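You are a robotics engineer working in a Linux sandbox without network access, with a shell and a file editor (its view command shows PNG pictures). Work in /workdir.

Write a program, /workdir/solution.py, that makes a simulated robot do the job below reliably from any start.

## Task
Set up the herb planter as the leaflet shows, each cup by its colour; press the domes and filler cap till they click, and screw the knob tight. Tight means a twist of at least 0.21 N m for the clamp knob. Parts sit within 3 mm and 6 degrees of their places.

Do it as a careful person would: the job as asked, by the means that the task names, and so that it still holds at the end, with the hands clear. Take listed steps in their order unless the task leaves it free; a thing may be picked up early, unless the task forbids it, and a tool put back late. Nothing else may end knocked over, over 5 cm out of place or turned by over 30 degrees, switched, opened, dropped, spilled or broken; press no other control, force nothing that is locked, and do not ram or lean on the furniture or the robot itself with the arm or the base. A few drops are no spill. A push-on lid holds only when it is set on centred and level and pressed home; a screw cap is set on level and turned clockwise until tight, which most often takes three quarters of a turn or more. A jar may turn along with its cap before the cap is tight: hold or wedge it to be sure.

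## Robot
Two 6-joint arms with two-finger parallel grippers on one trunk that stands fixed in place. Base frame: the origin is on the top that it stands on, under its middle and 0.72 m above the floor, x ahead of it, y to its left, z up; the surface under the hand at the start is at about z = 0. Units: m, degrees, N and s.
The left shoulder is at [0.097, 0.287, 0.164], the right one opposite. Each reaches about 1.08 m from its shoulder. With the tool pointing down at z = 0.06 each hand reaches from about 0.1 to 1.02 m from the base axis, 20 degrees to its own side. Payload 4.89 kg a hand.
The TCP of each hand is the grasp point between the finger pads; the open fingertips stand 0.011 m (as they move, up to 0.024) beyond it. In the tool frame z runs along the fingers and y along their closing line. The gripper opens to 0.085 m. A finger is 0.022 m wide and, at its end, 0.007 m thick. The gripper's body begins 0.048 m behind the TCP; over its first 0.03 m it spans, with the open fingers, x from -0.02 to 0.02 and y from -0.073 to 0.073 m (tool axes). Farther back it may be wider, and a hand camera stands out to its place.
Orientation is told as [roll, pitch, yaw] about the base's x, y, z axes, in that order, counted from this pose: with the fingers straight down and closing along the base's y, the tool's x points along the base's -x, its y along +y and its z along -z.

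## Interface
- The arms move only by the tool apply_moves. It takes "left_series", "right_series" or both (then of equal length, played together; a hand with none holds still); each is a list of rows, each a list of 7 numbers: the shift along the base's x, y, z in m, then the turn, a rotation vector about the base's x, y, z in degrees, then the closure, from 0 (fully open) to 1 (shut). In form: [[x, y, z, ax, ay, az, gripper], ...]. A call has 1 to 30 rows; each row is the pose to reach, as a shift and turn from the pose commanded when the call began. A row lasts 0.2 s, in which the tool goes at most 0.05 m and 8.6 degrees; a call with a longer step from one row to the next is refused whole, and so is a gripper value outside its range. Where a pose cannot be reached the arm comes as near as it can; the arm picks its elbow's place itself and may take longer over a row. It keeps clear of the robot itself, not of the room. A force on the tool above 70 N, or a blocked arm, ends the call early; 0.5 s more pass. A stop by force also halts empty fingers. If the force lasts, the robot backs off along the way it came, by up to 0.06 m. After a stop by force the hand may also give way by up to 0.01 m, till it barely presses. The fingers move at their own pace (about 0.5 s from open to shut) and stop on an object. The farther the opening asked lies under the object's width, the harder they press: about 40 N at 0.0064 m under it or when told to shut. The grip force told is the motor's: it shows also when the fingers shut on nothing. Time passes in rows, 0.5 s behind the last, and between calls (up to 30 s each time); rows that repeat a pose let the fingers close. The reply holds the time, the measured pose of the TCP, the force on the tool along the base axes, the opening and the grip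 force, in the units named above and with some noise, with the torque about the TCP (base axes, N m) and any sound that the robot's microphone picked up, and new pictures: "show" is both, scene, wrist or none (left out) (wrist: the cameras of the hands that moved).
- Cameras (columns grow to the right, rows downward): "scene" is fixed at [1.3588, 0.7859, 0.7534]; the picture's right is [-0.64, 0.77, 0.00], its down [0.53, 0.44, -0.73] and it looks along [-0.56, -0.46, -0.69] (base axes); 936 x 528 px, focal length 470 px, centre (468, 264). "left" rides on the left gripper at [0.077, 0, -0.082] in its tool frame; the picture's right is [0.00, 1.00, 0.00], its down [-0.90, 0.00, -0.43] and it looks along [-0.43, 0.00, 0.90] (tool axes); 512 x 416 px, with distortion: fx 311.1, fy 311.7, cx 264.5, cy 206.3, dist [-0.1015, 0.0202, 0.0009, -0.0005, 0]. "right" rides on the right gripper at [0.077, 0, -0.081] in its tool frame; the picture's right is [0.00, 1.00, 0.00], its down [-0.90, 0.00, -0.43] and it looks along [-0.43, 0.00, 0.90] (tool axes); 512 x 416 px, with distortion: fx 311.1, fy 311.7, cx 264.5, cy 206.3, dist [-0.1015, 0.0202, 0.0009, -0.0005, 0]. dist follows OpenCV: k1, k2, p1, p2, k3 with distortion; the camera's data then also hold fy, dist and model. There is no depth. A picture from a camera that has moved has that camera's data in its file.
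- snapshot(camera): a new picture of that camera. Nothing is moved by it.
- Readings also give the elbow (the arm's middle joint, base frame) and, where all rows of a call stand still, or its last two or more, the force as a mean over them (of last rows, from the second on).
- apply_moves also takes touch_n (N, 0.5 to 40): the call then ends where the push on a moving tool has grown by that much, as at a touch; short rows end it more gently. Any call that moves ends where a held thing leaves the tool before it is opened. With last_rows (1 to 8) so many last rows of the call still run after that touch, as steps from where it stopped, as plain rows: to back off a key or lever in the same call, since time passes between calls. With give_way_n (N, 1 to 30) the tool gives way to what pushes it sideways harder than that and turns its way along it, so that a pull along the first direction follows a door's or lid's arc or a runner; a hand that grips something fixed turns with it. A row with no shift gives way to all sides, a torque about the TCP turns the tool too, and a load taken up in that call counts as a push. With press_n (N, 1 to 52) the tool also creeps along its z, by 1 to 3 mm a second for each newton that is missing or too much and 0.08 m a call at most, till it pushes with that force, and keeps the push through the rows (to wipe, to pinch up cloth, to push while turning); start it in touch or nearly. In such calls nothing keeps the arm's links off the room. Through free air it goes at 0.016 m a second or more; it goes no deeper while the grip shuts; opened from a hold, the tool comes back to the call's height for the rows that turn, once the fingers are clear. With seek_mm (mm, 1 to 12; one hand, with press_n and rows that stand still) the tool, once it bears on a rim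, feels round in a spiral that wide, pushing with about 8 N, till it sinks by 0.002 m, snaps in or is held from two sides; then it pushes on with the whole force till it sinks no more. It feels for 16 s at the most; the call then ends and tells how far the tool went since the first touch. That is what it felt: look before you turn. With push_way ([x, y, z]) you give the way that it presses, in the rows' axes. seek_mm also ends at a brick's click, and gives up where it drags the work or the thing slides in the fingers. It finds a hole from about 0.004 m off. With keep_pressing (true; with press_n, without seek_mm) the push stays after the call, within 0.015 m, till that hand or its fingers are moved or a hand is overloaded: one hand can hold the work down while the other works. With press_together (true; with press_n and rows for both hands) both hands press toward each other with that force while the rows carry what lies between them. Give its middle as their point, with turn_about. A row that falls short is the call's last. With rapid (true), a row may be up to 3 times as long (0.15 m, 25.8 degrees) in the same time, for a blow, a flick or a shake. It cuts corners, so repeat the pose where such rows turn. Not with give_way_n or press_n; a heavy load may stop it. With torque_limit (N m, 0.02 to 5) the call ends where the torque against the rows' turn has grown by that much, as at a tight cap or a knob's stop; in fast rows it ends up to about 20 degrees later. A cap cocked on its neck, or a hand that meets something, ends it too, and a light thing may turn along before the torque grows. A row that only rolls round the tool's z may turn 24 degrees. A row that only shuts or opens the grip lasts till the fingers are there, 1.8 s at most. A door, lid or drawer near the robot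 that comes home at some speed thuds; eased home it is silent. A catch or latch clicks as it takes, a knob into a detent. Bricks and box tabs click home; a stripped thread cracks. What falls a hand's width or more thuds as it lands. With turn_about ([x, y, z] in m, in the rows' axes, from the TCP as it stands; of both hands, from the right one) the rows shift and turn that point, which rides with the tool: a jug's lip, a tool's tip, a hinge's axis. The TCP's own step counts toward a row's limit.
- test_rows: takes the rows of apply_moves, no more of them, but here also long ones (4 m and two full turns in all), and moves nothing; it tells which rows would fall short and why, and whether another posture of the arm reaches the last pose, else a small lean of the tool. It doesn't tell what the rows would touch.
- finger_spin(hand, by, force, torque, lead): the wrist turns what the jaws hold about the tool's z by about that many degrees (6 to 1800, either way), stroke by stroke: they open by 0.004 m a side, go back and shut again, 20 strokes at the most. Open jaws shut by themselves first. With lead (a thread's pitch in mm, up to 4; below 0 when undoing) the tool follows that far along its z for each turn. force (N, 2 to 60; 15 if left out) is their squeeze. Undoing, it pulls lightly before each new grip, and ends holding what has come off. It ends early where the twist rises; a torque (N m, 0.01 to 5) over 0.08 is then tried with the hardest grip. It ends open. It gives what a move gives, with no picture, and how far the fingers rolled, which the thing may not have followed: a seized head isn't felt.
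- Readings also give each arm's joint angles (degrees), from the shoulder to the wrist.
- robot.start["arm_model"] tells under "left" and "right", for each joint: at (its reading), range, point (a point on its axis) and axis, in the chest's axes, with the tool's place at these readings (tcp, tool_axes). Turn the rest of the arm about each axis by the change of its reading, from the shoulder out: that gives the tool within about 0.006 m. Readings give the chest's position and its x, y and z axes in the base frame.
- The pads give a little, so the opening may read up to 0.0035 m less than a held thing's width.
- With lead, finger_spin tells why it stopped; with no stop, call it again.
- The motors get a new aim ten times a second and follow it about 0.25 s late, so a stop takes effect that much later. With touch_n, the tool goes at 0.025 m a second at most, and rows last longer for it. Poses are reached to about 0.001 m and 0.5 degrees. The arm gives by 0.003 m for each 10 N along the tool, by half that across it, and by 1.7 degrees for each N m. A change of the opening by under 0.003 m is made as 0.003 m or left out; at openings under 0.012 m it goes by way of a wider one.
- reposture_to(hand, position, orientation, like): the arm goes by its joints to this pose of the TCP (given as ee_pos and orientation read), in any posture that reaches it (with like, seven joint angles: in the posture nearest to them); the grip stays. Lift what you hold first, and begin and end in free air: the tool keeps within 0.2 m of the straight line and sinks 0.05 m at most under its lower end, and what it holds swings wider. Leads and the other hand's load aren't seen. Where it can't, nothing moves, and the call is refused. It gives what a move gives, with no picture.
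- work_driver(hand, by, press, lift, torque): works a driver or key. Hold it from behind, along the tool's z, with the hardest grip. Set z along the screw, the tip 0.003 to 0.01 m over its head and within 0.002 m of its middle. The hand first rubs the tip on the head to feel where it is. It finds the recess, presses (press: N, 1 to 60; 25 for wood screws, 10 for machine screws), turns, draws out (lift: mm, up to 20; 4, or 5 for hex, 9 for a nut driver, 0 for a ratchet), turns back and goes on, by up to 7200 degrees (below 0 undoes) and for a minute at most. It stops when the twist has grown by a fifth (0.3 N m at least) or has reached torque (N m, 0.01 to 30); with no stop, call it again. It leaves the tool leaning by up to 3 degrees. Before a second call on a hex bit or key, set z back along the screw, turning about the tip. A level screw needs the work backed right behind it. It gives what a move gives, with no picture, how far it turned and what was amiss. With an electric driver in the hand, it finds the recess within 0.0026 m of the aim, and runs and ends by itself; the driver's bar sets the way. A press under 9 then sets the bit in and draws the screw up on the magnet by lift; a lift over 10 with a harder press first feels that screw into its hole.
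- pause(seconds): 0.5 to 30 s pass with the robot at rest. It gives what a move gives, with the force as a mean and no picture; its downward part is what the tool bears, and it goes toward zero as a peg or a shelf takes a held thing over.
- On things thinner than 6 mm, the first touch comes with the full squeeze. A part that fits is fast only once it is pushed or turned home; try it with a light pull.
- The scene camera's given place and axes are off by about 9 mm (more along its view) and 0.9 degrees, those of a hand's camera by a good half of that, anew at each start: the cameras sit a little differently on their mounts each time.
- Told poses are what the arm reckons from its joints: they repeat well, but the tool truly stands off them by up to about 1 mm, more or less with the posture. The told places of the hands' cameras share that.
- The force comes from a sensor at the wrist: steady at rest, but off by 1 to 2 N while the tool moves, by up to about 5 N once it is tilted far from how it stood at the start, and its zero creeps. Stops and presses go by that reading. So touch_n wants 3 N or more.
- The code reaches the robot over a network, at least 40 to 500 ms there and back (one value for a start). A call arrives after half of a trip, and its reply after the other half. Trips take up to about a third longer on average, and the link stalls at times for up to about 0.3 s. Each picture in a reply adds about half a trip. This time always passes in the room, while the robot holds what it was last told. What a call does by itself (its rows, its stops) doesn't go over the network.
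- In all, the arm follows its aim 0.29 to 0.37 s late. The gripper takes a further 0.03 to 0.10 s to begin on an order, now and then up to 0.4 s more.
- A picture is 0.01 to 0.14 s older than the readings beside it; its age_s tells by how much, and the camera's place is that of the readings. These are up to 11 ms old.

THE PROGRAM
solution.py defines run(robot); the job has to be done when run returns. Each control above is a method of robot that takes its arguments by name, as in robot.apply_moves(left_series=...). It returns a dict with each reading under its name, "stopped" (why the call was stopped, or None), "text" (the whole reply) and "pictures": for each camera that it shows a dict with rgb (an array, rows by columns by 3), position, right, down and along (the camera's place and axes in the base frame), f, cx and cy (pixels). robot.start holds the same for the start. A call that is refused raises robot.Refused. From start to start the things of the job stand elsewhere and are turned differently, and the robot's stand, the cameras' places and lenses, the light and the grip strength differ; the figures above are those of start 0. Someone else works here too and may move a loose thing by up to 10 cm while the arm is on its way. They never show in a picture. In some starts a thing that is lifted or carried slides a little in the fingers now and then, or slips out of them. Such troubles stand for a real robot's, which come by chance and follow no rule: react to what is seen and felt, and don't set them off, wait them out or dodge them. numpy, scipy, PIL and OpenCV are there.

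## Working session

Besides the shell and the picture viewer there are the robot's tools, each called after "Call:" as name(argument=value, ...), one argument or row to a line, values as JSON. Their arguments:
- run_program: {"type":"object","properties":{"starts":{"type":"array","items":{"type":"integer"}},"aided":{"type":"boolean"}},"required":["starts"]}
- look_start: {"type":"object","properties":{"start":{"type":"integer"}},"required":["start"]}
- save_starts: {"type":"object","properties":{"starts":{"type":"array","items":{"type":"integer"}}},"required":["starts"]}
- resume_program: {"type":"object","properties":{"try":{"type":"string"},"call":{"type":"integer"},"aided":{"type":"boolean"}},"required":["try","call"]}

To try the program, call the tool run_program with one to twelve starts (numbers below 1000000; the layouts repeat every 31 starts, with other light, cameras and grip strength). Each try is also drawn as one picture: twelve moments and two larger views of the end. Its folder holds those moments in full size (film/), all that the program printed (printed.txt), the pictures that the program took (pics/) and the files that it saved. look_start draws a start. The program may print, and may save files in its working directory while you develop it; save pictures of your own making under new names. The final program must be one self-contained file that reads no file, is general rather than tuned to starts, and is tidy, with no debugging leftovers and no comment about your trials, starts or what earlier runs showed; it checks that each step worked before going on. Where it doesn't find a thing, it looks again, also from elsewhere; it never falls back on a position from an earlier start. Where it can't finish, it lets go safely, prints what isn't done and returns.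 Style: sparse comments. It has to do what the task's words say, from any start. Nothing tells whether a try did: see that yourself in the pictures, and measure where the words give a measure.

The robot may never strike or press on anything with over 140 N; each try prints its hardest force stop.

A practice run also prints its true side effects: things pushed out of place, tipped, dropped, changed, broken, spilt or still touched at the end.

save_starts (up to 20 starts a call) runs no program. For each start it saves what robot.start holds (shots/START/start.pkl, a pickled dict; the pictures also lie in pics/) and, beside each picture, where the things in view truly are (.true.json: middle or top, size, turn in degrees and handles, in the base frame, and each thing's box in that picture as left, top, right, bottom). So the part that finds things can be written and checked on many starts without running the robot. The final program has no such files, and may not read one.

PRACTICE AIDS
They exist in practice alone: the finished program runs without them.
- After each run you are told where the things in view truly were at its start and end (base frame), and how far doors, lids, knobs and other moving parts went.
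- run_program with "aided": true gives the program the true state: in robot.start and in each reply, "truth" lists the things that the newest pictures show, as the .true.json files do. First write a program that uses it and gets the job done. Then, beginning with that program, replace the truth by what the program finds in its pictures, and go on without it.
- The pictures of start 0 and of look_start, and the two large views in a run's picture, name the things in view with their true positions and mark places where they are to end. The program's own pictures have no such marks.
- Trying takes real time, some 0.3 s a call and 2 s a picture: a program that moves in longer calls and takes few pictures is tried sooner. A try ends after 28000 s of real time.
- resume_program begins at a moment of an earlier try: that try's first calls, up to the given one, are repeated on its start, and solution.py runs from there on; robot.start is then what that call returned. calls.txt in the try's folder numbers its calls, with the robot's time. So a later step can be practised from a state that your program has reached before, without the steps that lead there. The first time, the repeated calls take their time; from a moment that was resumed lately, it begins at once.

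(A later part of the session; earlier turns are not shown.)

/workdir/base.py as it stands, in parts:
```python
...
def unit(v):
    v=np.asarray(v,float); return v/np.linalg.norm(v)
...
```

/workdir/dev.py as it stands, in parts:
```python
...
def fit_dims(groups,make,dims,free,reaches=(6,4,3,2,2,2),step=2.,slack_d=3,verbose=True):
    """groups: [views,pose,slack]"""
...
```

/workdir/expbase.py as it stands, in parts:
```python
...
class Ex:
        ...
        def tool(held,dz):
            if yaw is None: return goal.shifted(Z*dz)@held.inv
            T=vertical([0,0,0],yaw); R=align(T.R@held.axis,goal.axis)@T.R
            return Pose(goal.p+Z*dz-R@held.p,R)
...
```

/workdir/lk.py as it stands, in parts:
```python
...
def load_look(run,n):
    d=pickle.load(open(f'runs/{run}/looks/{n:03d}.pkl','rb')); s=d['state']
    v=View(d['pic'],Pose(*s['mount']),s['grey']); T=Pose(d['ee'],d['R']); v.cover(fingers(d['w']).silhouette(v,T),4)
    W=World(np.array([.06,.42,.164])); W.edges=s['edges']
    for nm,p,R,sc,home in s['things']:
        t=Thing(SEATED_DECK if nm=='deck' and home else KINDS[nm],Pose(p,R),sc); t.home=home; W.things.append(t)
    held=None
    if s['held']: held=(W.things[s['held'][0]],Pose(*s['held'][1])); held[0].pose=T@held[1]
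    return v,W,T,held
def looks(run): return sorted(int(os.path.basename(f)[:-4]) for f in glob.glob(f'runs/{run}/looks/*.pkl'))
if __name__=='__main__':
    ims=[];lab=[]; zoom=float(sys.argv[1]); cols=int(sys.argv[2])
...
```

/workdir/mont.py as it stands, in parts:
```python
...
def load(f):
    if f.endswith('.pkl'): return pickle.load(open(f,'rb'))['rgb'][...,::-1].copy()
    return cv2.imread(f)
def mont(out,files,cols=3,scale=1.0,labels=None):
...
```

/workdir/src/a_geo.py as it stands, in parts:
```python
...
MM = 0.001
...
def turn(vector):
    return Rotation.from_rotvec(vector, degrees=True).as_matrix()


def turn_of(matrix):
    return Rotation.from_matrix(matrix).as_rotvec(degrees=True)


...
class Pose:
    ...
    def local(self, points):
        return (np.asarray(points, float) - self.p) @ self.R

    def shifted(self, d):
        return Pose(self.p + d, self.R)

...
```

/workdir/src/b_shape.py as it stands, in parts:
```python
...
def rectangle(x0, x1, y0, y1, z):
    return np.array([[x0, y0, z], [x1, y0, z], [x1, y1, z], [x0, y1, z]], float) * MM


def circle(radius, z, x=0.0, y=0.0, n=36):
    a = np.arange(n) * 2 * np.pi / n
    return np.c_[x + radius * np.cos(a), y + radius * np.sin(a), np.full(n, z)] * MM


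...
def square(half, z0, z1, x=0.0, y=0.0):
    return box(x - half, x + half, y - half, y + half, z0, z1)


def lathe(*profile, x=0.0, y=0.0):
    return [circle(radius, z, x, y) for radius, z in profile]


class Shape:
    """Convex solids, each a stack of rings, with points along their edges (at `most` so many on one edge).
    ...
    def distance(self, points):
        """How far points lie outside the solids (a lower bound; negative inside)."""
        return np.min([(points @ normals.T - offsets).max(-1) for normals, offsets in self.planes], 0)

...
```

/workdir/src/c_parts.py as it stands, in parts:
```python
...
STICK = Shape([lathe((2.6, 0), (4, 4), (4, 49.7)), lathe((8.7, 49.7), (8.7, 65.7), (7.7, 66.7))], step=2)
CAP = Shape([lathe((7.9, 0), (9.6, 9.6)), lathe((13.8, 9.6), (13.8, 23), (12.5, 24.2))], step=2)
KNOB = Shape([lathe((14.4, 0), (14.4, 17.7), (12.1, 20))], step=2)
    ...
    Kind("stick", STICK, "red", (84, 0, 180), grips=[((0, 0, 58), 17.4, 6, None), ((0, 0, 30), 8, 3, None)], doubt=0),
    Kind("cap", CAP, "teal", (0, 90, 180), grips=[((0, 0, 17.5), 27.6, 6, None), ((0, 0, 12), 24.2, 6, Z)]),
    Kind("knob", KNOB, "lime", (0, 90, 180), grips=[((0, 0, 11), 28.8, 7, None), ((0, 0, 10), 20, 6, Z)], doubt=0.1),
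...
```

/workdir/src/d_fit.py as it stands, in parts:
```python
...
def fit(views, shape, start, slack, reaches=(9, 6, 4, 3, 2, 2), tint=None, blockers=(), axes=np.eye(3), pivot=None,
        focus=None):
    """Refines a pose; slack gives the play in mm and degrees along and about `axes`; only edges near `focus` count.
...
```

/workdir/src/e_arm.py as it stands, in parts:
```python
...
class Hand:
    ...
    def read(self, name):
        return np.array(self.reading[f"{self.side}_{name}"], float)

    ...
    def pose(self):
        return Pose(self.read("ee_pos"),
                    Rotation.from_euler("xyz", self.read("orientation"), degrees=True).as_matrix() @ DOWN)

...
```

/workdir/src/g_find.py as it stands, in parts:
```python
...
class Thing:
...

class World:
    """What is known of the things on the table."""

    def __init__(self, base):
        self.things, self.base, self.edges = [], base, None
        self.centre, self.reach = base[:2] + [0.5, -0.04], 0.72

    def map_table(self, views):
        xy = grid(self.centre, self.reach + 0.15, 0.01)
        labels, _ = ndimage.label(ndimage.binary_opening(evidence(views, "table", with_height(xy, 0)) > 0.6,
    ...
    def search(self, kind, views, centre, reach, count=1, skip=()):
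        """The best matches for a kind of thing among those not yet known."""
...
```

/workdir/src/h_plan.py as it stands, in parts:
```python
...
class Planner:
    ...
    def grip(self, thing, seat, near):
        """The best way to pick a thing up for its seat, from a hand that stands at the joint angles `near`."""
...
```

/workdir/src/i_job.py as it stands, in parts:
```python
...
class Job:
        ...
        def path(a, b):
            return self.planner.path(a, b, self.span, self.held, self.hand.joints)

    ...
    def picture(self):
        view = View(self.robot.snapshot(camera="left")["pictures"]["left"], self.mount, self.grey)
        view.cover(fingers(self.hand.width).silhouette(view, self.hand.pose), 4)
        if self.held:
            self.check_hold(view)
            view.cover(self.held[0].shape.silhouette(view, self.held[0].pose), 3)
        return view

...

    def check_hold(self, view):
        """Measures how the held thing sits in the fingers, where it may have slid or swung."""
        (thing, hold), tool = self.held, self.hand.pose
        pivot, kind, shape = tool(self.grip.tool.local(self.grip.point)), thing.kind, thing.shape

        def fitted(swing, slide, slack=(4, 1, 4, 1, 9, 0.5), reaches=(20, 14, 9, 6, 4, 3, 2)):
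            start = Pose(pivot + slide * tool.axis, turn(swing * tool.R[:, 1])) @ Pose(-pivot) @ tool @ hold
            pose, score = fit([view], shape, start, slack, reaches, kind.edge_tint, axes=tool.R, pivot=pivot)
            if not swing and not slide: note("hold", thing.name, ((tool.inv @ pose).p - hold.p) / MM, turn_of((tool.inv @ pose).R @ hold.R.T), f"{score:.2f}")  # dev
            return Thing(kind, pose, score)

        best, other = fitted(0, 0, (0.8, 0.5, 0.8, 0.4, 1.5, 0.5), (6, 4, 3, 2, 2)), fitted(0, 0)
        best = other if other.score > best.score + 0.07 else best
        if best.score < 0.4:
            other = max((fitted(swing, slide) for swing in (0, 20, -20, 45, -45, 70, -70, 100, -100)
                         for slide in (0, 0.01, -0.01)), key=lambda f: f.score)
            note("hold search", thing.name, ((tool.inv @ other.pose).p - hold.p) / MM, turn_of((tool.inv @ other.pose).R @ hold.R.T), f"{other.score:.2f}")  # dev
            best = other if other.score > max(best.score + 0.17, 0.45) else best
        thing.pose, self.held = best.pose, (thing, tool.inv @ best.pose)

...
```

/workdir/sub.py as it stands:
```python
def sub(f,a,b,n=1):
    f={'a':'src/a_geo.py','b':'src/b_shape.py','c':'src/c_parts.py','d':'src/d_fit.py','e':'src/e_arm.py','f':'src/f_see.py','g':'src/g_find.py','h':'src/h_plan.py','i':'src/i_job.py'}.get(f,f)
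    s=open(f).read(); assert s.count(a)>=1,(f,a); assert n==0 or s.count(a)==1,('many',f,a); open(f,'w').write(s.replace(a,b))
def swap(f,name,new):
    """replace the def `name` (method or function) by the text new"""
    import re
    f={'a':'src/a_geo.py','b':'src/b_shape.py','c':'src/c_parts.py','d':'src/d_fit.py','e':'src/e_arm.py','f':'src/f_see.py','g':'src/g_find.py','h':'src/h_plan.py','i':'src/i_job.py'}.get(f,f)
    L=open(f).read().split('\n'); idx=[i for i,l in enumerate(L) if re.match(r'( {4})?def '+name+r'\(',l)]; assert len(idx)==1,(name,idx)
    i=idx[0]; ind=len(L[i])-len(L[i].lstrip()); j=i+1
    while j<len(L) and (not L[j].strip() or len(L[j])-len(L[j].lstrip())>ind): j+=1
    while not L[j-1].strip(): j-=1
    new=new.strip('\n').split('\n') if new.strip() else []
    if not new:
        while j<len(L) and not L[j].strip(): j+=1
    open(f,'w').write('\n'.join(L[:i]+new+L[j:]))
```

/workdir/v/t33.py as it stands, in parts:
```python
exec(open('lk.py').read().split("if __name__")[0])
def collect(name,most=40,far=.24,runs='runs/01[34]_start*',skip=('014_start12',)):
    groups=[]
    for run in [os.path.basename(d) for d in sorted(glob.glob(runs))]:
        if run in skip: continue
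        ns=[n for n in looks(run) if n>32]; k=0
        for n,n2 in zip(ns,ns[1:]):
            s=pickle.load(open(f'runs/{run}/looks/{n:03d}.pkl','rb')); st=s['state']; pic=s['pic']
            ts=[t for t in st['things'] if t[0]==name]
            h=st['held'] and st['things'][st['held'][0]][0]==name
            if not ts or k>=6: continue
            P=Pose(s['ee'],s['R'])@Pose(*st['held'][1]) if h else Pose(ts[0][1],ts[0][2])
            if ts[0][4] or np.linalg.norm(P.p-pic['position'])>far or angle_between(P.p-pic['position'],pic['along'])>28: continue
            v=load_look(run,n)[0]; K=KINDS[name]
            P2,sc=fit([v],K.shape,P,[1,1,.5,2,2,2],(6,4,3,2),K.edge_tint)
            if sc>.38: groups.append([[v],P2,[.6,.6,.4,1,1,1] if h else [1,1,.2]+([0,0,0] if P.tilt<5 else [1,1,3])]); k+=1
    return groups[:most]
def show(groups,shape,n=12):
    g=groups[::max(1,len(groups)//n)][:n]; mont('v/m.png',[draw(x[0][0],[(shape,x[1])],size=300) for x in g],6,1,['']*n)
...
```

View /workdir/v/m.png

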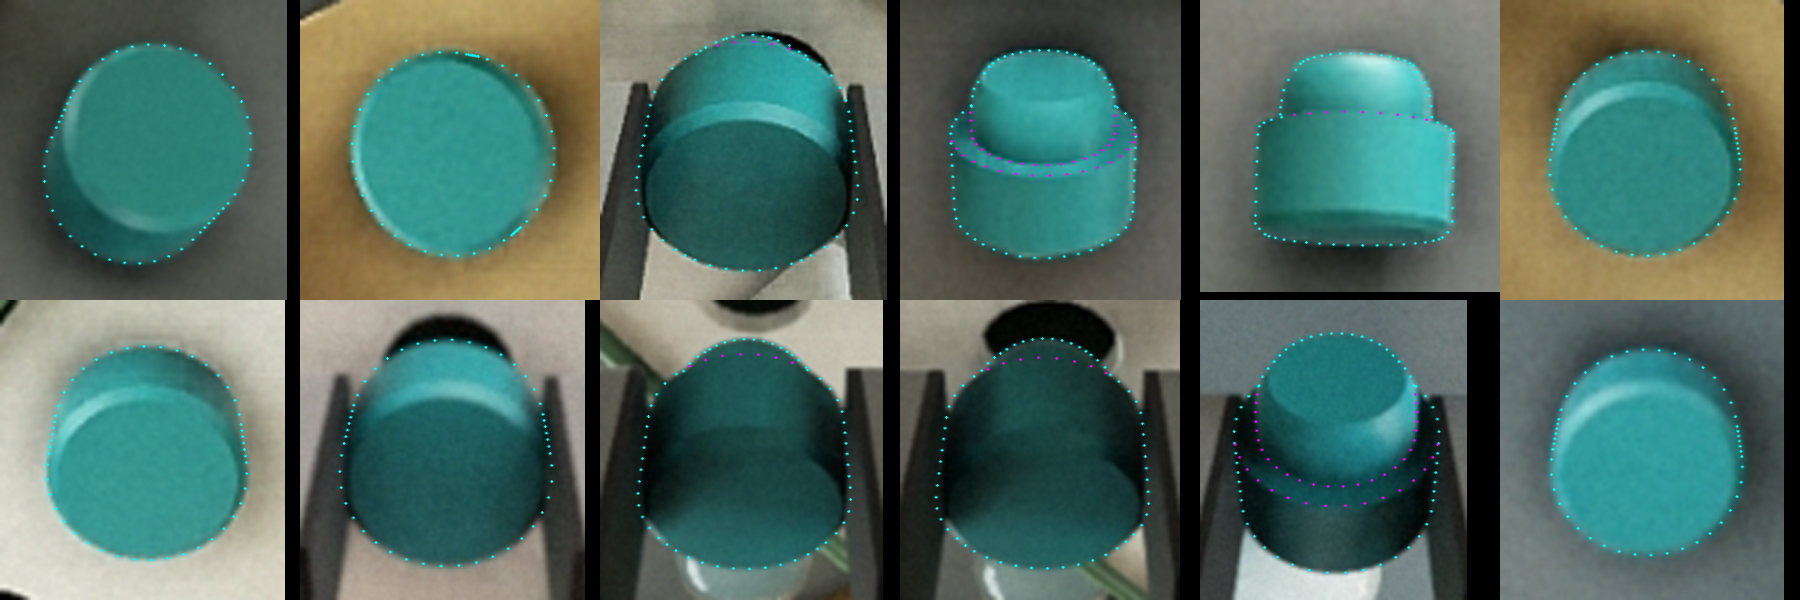

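```bash
cd /workdir && python - <<'E'
from sub import *
sub('c','CAP = Shape([lathe((7.9, 0), (9.6, 9.6)), lathe((13.8, 9.6), (13.8, 23), (12.5, 24.2))], step=2)','CAP = Shape([lathe((8.2, 0), (10.2, 3), (10.7, 6), (10.7, 9.4)), lathe((13.9, 9.4), (13.9, 22.7), (12.7, 23.9))],\n            step=2)')
sub('c','grips=[((0, 0, 17.5), 27.6, 6, None), ((0, 0, 12), 24.2, 6, Z)]','grips=[((0, 0, 17.5), 27.8, 6, None), ((0, 0, 12), 24, 6, Z)]')
E
cat > v/t34.py <<'E'
import re,glob,collections,numpy as np
S=collections.defaultdict(list); Wd=collections.defaultdict(list)
for f in sorted(glob.glob('runs/01[234]_start*/log.txt')):
    last=None
    for l in open(f):
        m=re.match(r'(\d+) \d+s hold (\w+) \[(.*?)\] \[(.*?)\] (\S+)',l)
        if m:
            n,name=m[1],m[2]; d=np.array(m[3].split(),float); a=np.array(m[4].split(),float); sc=float(m[5])
            if last and last[0]==n:
                if len(last)==2:
                    S[name].append(last[1])
                    if sc>last[1]+.07 and (np.abs(d).max()>2.2 or np.abs(a).max()>4) and name!='post': print(f[5:16],l.strip(),last[1])
                    last=(n,sc,1)
            else: last=(n,sc)
        if 'slid' in l or 'slipped' in l or 'hold search' in l: print('   ',f[5:16],l.strip()[:110])
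        m=re.search(r'grip (\w+) .* w (\S+)/(\S+)',l)
        if m: Wd[m[1]].append(round(float(m[2])-float(m[3]),1))
for k,v in S.items(): print(k,len(v),np.percentile(v,[0,10,50,90]).round(2), np.percentile(Wd[k],[0,10,50,90,100]).round(1))
E
python v/t34.py | cut -c1-150 | tail -70
```

```text
    012_start26 238 424s hold search dome [-1.  -0.1 -1.8] [ 0.  -2.3  0. ] 0.32
    012_start26 252 452s hold search dome [-3.   0.  -0.4] [ -0.  -17.2   0. ] 0.27
    012_start26 252 452s MISHAP Mishap the dome has slid in the fingers
    012_start26 254 458s MISHAP Mishap the dome slipped out
    012_start26 298 538s hold search dome [-3.  -0.   1.1] [  0.  -17.7  -0. ] 0.36
    012_start26 298 538s MISHAP Mishap the dome has slid in the fingers
    012_start26 301 544s hold search dome [-0.2  0.  -0. ] [-0.  -0.2 -0. ] 0.35
    012_start26 316 573s hold search dome [-6.1 -0.2  0.5] [  0. -20.  -0.] 0.33
    012_start26 347 626s hold search dome [ 0.6 -0.  -9.5] [0.  1.2 0. ] 0.39
    012_start26 347 626s MISHAP Mishap the dome has slid in the fingers
    012_start26 375 680s hold search dome [-18.   -0.   -2.2] [  0.  -72.2  -0. ] 0.34
    012_start26 375 680s MISHAP Mishap the dome has slid in the fingers
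013_start0/ 136 280s hold orange [ 0.1  0.9 -2.6] [ 0.1 -2.7 -0. ] 0.62 0.35
    013_start0/ 309 598s hold search dome [-1.   0.   1.8] [-0.  -1.7 -0. ] 0.41
    013_start0/ 338 648s hold search dome [-15.9   0.   -9.5] [  -0.  -101.4   -0. ] 0.32
    013_start0/ 341 651s hold search dome [ 3.9 -0.1 -0.1] [ 0.  17.6  0. ] 0.35
013_start13 185 386s hold pellet [-5.  -0.5 -1.4] [ 0.1 -5.8 -0. ] 0.73 0.33
    013_start13 273 568s hold search dome [ 0.1 -0.  -0.1] [-0.  -0.1  0. ] 0.39
    013_start13 287 594s hold search dome [ 0.2 -0.1 -0.1] [0.  0.6 0. ] 0.42
013_start22 191 381s hold pellet [-5.2  0.8 -0.4] [-0.1 -5.5  0. ] 0.68 0.27
013_start22 211 419s hold pellet [-4.5 -0.2 -0.8] [ 0.2 -5.   0. ] 0.71 0.46
    013_start26 59 127s MISHAP Mishap the deck slipped out
    013_start26 294 561s hold search dome [ 1.1  0.1 10.4] [-0.  1.  0.] 0.23
    013_start26 297 564s hold search dome [14.7  0.  -8.9] [-0.  98.4 -0. ] 0.29
013_start28 183 323s hold pellet [-3.1  1.   0.2] [-0.8 -3.3 -0. ] 0.62 0.46
    013_start28 291 526s hold search dome [-0.2 -0.3  0.2] [ 0.  -0.3  0. ] 0.42
    013_start28 357 634s hold search dome [-0.1 -0.2 -0.1] [ 0.  -0.9  0. ] 0.40
    013_start28 520 941s hold search stick [15.4 -0.4 14.5] [-0.  18.7 -0. ] 0.43
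013_start28 534 981s hold stick [ 3.  -0.4  3. ] [0.  3.2 0. ] 0.42 0.3
    013_start28 576 1098s hold search stick [12.7 -0.1 19.4] [ 0. 19.  0.] 0.52
    013_start5/ 44 108s MISHAP Mishap the pump slipped out
013_start5/ 236 425s hold pellet [-2.8 -0.6 -1.2] [ 0.6 -4.   0. ] 0.62 0.51
    014_start12 81 175s hold search cap [-12.7   0.1  -6.1] [ -0.  -43.5   0. ] 0.42
    014_start12 84 179s hold search cap [-13.3  -0.2  -5.8] [  0.  -43.6  -0. ] 0.49
    014_start12 122 231s hold search cap [-10.   -0.2 -10.9] [ -0.  -45.7   0. ] 0.41
    014_start12 125 234s hold search cap [-7.  -0.3 -0.7] [  0.  -20.5  -0. ] 0.38
    014_start12 158 281s hold search cap [-10.2  -0.2 -10.9] [ -0.  -45.4   0. ] 0.40
    014_start12 161 284s hold search cap [ -8.9   0.2 -11.4] [  0.  -47.8  -0. ] 0.43
    014_start12 215 366s hold search cap [11.   0.  -1.3] [-0.  62.4 -0. ] 0.41
    014_start12 218 370s hold search cap [ 18.6   0.4 -21.1] [-0.  99.5  0. ] 0.47
    014_start12 254 419s hold search cap [-11.7  -0.2  -6.4] [ -0.  -43.6  -0. ] 0.44
    014_start12 257 423s hold search cap [ 19.4   0.1 -21.2] [-0.  98.7  0. ] 0.45
    014_start12 292 471s hold search cap [-11.8   0.2  -5.2] [ -0.  -42.1   0. ] 0.49
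    014_start12 329 523s hold search cap [ 16.2  -0.1 -20.5] [ -0.  102.2   0. ] 0.47
    014_start12 343 550s hold search cap [ 15.3  -0.1 -18.2] [ 0.  98.4 -0. ] 0.50
    014_start12 346 553s hold search cap [ 19.    0.1 -22. ] [ -0.  101.1  -0. ] 0.46
    014_start12 384 606s hold search cap [ 15.7  -0.  -18.4] [-0.  98.4  0. ] 0.46
    014_start12 387 609s hold search cap [ 18.3   0.3 -21. ] [ -0. 101.   0.] 0.54
    014_start12 425 663s hold search cap [-12.1   0.3  -5. ] [  0.  -42.2  -0. ] 0.48
014_start19 40 108s hold deck [0.5 0.  6.6] [-0.1  0.8 -0. ] 0.72 0.37
014_start19 75 191s hold stick [-1.1 -0.4  3.8] [ 0.1 -2.3 -0. ] 0.67 0.55
    014_start19 263 464s hold search post [ 137.9   -0.1 -101.6] [-0.  68.5 -0. ] 0.27
    014_start19 407 668s hold search post [-142.    -1.3  -90.8] [  0.4 -67.5   0. ] 0.29
    014_start19 512 824s hold search post [-101.2    0.2  -27.1] [ -0.1 -41.4   0. ] 0.36
    014_start28 81 161s hold search cap [0.5 0.2 0.1] [-0.   0.2 -0. ] 0.40
014_start28 239 379s hold cap [2.4 0.1 0.4] [-0.   4.2 -0. ] 0.60 0.04
    014_start5/ 290 473s hold search post [ 151.5   -1.  -165. ] [ 0.1 99.9 -0.3] 0.53
    014_start5/ 290 473s MISHAP Mishap the post has slid in the fingers
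    014_start5/ 292 482s MISHAP Mishap the post slipped out
pump 23 [0.36 0.56 0.7  0.75] [-0.1 -0.1  0.   0.2  0.2]
deck 32 [0.37 0.6  0.7  0.75] [-0.1 -0.1  0.   0.2  0.2]
blue 20 [0.5  0.53 0.6  0.64] [-1.5 -0.6 -0.4  0.   0. ]
orange 26 [0.35 0.42 0.58 0.65] [-1.8 -1.5 -0.4  0.   0.2]
yellow 20 [0.41 0.52 0.58 0.63] [-1.1 -1.1 -0.3 -0.1  0. ]
purple 20 [0.37 0.57 0.6  0.65] [-0.9 -0.5 -0.2  0.   0.2]
pellet 80 [0.27 0.5  0.62 0.68] [-0.4 -0.3  0.   0.5  0.5]
dome 109 [0.03 0.15 0.44 0.55] [-4.4 -4.  -0.9 -0.3  0.9]
stick 45 [0.   0.44 0.69 0.79] [-0.5 -0.4 -0.3  0.2  0.2]
cap 82 [0.04 0.33 0.58 0.66] [-0.4 -0.1  0.1  0.6  2.5]
post 47 [0.2  0.56 0.64 0.75] [-20.   -4.2  -0.1  -0.1  -0.1]
```

```bash
cd /workdir && python - <<'E'
from sub import *
sub('g','''class World:
''','''def in_fingers(view, kind, tool, pose, pivot):
    """Fits a held thing, which may have slid down or swung about a pivot between the pads."""
    shape, across = kind.shape, tool.R[:, 1]
    down = unit(across * across[2] - Z)

    def fitted(start, slack=(4, 1, 4, 1, 9, 0.5), reaches=(20, 14, 9, 6, 4, 3, 2)):
        return Thing(kind, *fit([view], shape, start, slack, reaches, kind.edge_tint, axes=tool.R, pivot=pivot))

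    best, free = fitted(pose, (0.8, 0.5, 0.8, 0.4, 1, 0.5), (6, 4, 3, 2, 2)), fitted(pose)
    note("hold", kind.name, *[f"{tool.local(t.pose.p) / MM - tool.local(pose.p) / MM} {turn_of(t.pose.R @ pose.R.T) @ across:.1f} {t.score:.2f}" for t in (best, free)])  # dev
    best = free if free.score > best.score + 0.08 else best
    if best.score < 0.5:
        swung = [Pose(pivot, turn(swing * across)) @ Pose(-pivot) @ pose for swing in (0, 20, 45, 70, 100, -20, -45, -70, -100)]
        fits = [fitted(start.shifted(slide * down)) for start in swung for slide in (0, 0.009, 0.018, 0.027, -0.009)
                if start(shape.centre)[2] < pose(shape.centre)[2] + 0.014 and shape.distance(start.local(pivot - slide * down)) < 0.009]
        other = max(fits, key=lambda thing: thing.score)
        note("hold search", kind.name, tool.local(other.pose.p) / MM - tool.local(pose.p) / MM, f"{turn_of(other.pose.R @ pose.R.T) @ across:.1f} {other.score:.2f}")  # dev
        best = other if other.score > max(best.score + 0.15, 0.47) else best
    return best


class World:
''')
swap('i','check_hold','''
    def check_hold(self, view):
        (thing, hold), tool = self.held, self.hand.pose
        found = in_fingers(view, thing.kind, tool, tool @ hold, tool(self.grip.tool.local(self.grip.point)))
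        thing.pose, thing.score, self.held = found.pose, found.score, (thing, tool.inv @ found.pose)
''')
E
cat > v/t35.py <<'E'
exec(open('lk.py').read().split("if __name__")[0])
np.set_printoptions(precision=1,suppress=True)
import time
L=[]
def note(*a): L.append(' '.join(map(str,a)))
for run in [os.path.basename(d) for d in sorted(glob.glob('runs/01[34]_start*'))]:
    k=0
    for n in [n for n in looks(run) if n>32]:
        st=pickle.load(open(f'runs/{run}/looks/{n:03d}.pkl','rb'))['state']
        if not st['held'] or st['things'][st['held'][0]][0] not in sys.argv[1].split(',') or k>=int(sys.argv[2]): continue
        v,W,T,held=load_look(run,n); k+=1; L.clear(); t0=time.time()
        f=in_fingers(v,held[0].kind,T,held[0].pose,T([0,0,.016]))
        print(run[-7:],n,' | '.join(L).replace('hold ',''),f'-> {f.score:.2f} {time.time()-t0:.1f}s')
E
python v/t35.py post 12 | cut -c1-170;python v/t35.py cap 3 | cut -c1-170
```

```text
start13 105 post [ 0.2 -0.1 -0. ] 0.1 0.49 [0.1 0.1 0.5] 0.0 0.62 -> 0.62 0.0s
start13 108 post [ 0.1 -0.1  0.2] -0.1 0.64 [ 0.  -0.2 -0.1] -0.2 0.66 -> 0.64 0.0s
start13 154 post [-0.7  0.2  0.2] -0.3 0.59 [-0.7  0.4  0.2] -0.4 0.63 -> 0.59 0.0s
start13 157 post [-0.7 -0.  -0.1] -0.2 0.60 [-1.  -0.1  0.6] -0.6 0.60 -> 0.60 0.0s
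start13 203 post [ 0.  -0.   0.2] -0.0 0.50 [-0.2 -0.   1. ] -0.2 0.60 -> 0.60 0.0s
start13 206 post [-0.5 -0.  -0. ] -0.2 0.60 [-0.8 -0.   0.7] -0.5 0.60 -> 0.60 0.0s
start13 250 post [-0.8  0.1  0.2] -0.4 0.69 [-0.8  0.2 -0.3] -0.6 0.71 -> 0.69 0.0s
start13 265 post [-0.5 -0.2 -0.1] -0.2 0.41 [-0.9 -0.6  1. ] -0.3 0.59 -> 0.59 0.0s
start13 268 post [0.5 0.1 0.1] 0.1 0.55 [0.5 0.1 0.3] 0.0 0.63 -> 0.55 0.0s
start13 313 post [-0.6  0.2  0. ] -0.2 0.63 [-0.6  0.6 -0.2] -0.3 0.66 -> 0.63 0.0s
start13 316 post [-0.1  0.3  0.1] -0.1 0.59 [-0.4  0.5  1. ] -0.4 0.59 -> 0.59 0.0s
start13 359 post [ 0.1 -0.2  0. ] 0.1 0.51 [-0.3 -0.2  1.1] -0.3 0.58 -> 0.51 0.0s
start19 134 post [ 0.4  0.  -0.1] 0.2 0.48 [ 0.4 -0.2  0. ] 0.2 0.52 | search post [ 0.4 -0.2  0. ] 0.2 0.52 -> 0.48 0.2s
start19 137 post [-0.9 -0.  -0. ] -0.3 0.48 [-0.9 -0.3 -0.3] -0.4 0.51 | search post [-0.9 -0.3 -0.3] -0.4 0.51 -> 0.48 0.2s
start19 177 post [-0.2  0.1  0.1] -0.1 0.46 [-2.3  0.1 -0.5] -1.3 0.57 -> 0.57 0.0s
start19 180 post [ 0.2 -0.2 -0. ] 0.1 0.50 [-3.1 -0.4 -0.4] -1.5 0.56 | search post [-3.1 -0.4 -0.4] -1.5 0.56 -> 0.50 0.2s
start19 221 post [0.2 0.  0.1] 0.1 0.45 [-3.3 -0.1 -0.5] -1.6 0.57 -> 0.57 0.0s
start19 224 post [-0.   0.1  0. ] -0.0 0.44 [-3.6 -0.  -0.4] -1.7 0.57 -> 0.57 0.0s
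start19 263 post [ 0.  -0.   0.1] -0.0 0.24 [ 0.7  0.1 -0.7] -0.2 0.29 | search post [ 0.7  0.1 -0.7] -0.2 0.29 -> 0.24 0.2s
start19 277 post [-0.3  0.1  0.1] -0.2 0.50 [-0.4  0.1  0.2] -0.3 0.51 | search post [-0.4  0.1  0.2] -0.3 0.51 -> 0.50 0.2s
start19 280 post [-0.4 -0.2 -0.1] -0.1 0.53 [-0.4 -0.5 -0.2] -0.2 0.54 -> 0.53 0.0s
start19 322 post [0.1 0.4 0. ] 0.0 0.40 [-2.8  0.1 -0.4] -1.0 0.52 -> 0.52 0.0s
start19 325 post [-0.1 -0.   0.2] -0.1 0.42 [-3.3 -0.3 -0.2] -1.3 0.51 -> 0.51 0.0s
start19 365 post [ 0.3 -0.1 -0.1] 0.2 0.45 [-2.7 -0.2 -0.7] -1.0 0.51 | search post [-2.7 -0.2 -0.7] -1.0 0.51 -> 0.45 0.2s
_start5 134 post [-1.  -0.2 -0.2] -0.4 0.66 [-1.1 -0.3 -0.6] -0.5 0.67 -> 0.66 0.0s
_start5 137 post [-0.   0.3  0. ] -0.1 0.63 [ 0.   0.3 -0.3] -0.2 0.64 -> 0.63 0.0s
_start5 179 post [ 2.7  0.1 -0.1] 1.0 0.66 [ 2.9  0.2 -0.1] 1.1 0.67 -> 0.66 0.0s
_start5 182 post [ 0. -0. -0.] 0.0 0.65 [ 0.  -0.  -0.1] -0.0 0.66 -> 0.65 0.0s
_start5 226 post [ 0.3 -0.1 -0.1] 0.1 0.40 [ 2.7 -0.3  2.1] 1.0 0.65 -> 0.65 0.0s
_start5 229 post [ 0.4  0.1 -0. ] 0.1 0.51 [-0.   0.1  1.8] -0.0 0.62 -> 0.62 0.0s
_start5 272 post [-0.   0.   0.3] -0.1 0.53 [2.1 0.2 1.6] 1.0 0.70 -> 0.70 0.0s
_start5 287 post [-0.6 -0.3  0. ] -0.2 0.33 [ 2.9 -0.9  0.5] 1.0 0.35 | search post [ 0.6 -0.8 27.4] 0.5 0.64 -> 0.64 0.2s
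_start5 290 post [ 1.3 -0.  -0. ] 0.5 0.30 [ 1.3 -0.3  0.7] 0.0 0.30 | search post [-0.6  0.1 26.1] 0.0 0.47 -> 0.47 0.2s
start13 394 cap [-0.1  0.  -0.1] 0.0 0.64 [ 1.   0.1 -0.7] 2.5 0.68 -> 0.64 0.1s
start13 397 cap [-0.  -0.   0.2] -0.1 0.65 [-0.8 -0.1  0.8] -1.5 0.72 -> 0.65 0.1s
start13 430 cap [-0.3 -0.  -0.1] -0.1 0.67 [-0.7  0.   0.3] -0.2 0.69 -> 0.67 0.1s
_start5 427 cap [0.5 0.2 0.1] 0.0 0.67 [ 0.9  0.4 -0.6] 0.7 0.76 -> 0.76 0.1s
_start5 542 cap [-0.   0.1  0.1] 0.0 0.76 [-0.2  0.1  0.3] 0.5 0.77 -> 0.76 0.1s
start12 81 cap [ 0.2 -0.   0.1] 0.0 0.27 [ 1.1 -0.1 -0.6] 0.7 0.44 | search cap [-13.    0.   -5.9] -43.7 0.48 -> 0.44 0.4s
start12 84 cap [ 0.2 -0.   0.1] 0.0 0.36 [ 1.3 -0.  -0.8] 1.1 0.45 | search cap [-13.9  -0.2  -5.6] -45.1 0.48 -> 0.45 0.4s
start12 122 cap [0.1 0.  0. ] 0.0 0.35 [ 0.6 -0.  -0.3] 1.4 0.37 | search cap [ 11.7  -0.5 -15. ] 97.7 0.44 -> 0.35 0.4s
start13 80 cap [ 0.3 -0.1  0.3] 0.1 0.55 [-0.1 -0.4  0.9] 0.4 0.69 -> 0.69 0.1s
start13 83 cap [-0.2  0.  -0.2] -0.0 0.69 [-0.   0.1 -0.4] 0.9 0.70 -> 0.69 0.1s
start19 107 cap [-0.1  0.   0. ] -0.0 0.57 [-0.7 -0.   0.5] -0.9 0.61 -> 0.57 0.1s
start19 110 cap [-0. -0.  0.] -0.0 0.62 [-0.4 -0.   0.4] -0.3 0.63 -> 0.62 0.1s
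start26 99 cap [-0.   0.   0.1] 0.0 0.66 [-0.1  0.   0.3] 0.7 0.68 -> 0.66 0.1s
start26 102 cap [ 0.1  0.1 -0.1] 0.1 0.55 [ 1.3  0.2 -1. ] 2.5 0.66 -> 0.66 0.1s
start26 138 cap [-0.7  0.  -0.3] -0.2 0.53 [-1.8  0.1  0.6] -1.2 0.64 -> 0.64 0.1s
start28 81 cap [0.2 0.3 0.2] 0.0 0.65 [ 0.4  0.4 -0.2] 1.1 0.73 -> 0.65 0.1s
start28 96 cap [-0.2  0.1 -0.1] 0.1 0.57 [-0.5  0.3  0.5] 1.4 0.66 -> 0.66 0.1s
start28 110 cap [-0.1  0.   0. ] 0.0 0.53 [-0.5 -0.   0.7] 1.2 0.59 -> 0.53 0.1s
_start5 79 cap [ 0.3 -0.1  0.1] 0.2 0.64 [ 0.5 -0.2  0.1] 1.8 0.76 -> 0.76 0.1s
_start5 93 cap [ 0.2 -0.2  0.1] 0.0 0.64 [ 0.3 -0.3  0.1] -0.2 0.68 -> 0.64 0.1s
_start5 107 cap [ 0.4 -0.1  0.2] 0.0 0.60 [ 1.1 -0.1  0.2] 2.1 0.62 -> 0.60 0.0s
```

```bash
cd /workdir && cat > v/t36.py <<'E'
exec(open('lk.py').read().split("if __name__")[0])
ims=[]
for run,n,box_ in [('014_start5',287,(215,255,295,345)),('014_start5',313,(225,65,290,150)),('014_start13',413,(215,215,310,290)),('014_start13',105,(205,290,310,416)),('014_start13',415,(290,270,400,385)),('014_start19',127,(200,180,320,300))]:
    v=load_look(run,n)[0]; x0,y0,x1,y1=box_; im=v.rgb[y0:y1,x0:x1,::-1]; z=480/max(im.shape); im=cv2.resize(im,None,fx=z,fy=z,interpolation=cv2.INTER_CUBIC); ims.append(np.uint8(255*(im/255)**.6))
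mont('v/m.png',ims,3,1,['']*6)
E
python v/t36.py
```

```text
(no output)
```

View /workdir/v/m.png

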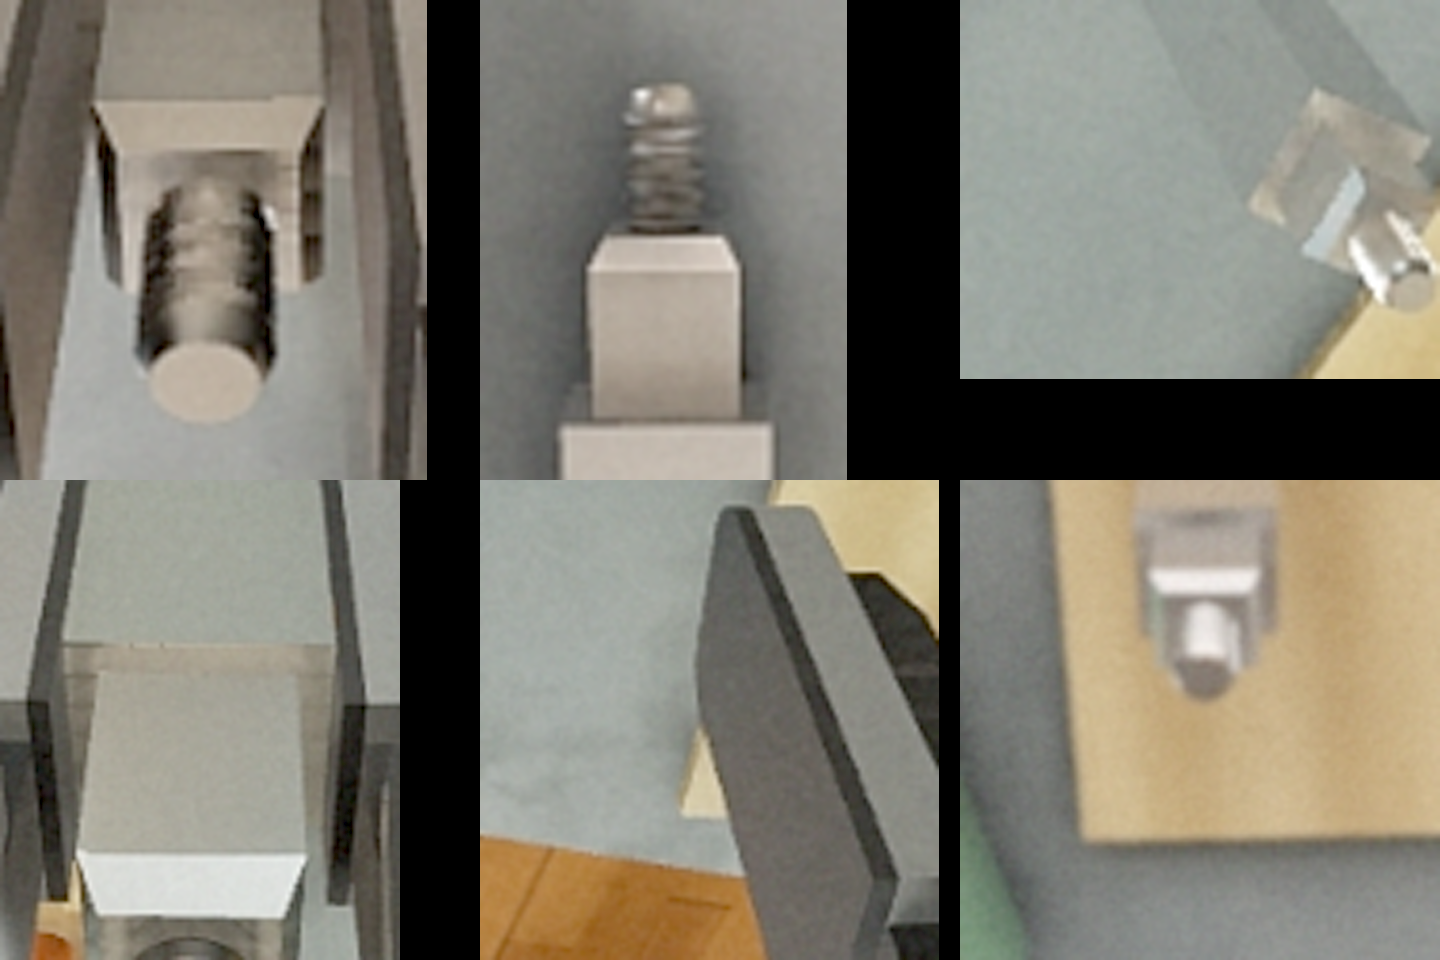

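```bash
cd /workdir && cat > v/t37.py <<'E'
exec(open('v/t33.py').read().split("if __name__=='__main__':\n    groups")[0])
groups=collect('post',60,.42,skip=()); print(len(groups))
def make(d): return Shape([square(d['a'],0,d['z0']),[rectangle(-h,h,-h,h,z) for h,z in((d['b'],d['z0']),(d['b'],d['z1']),(d['c'],d['z2']))],[circle(r,z,n=16) for r,z in((d['r'],d['z2']),(d['r'],d['z3']-1.5),(d['r2'],d['z3']))]],step=1.5,most=14)
dims=dict(a=10,z0=170,b=7,z1=184.5,c=5.4,z2=187.5,r=3.5,r2=2.7,z3=200)
r=fit_dims(groups,make,dims,list(dims),verbose=False); print({k:round(float(x),2) for k,x in r.items()}); show(groups,make(r))
E
time python v/t37.py
```

```text
29
{'a': 10.06, 'z0': 169.76, 'b': 7.03, 'z1': 183.57, 'c': 5.56, 'z2': 186.86, 'r': 3.74, 'r2': 3.08, 'z3': 199.66}
real	0m4.221s
user	0m4.694s
sys	0m0.215s
```

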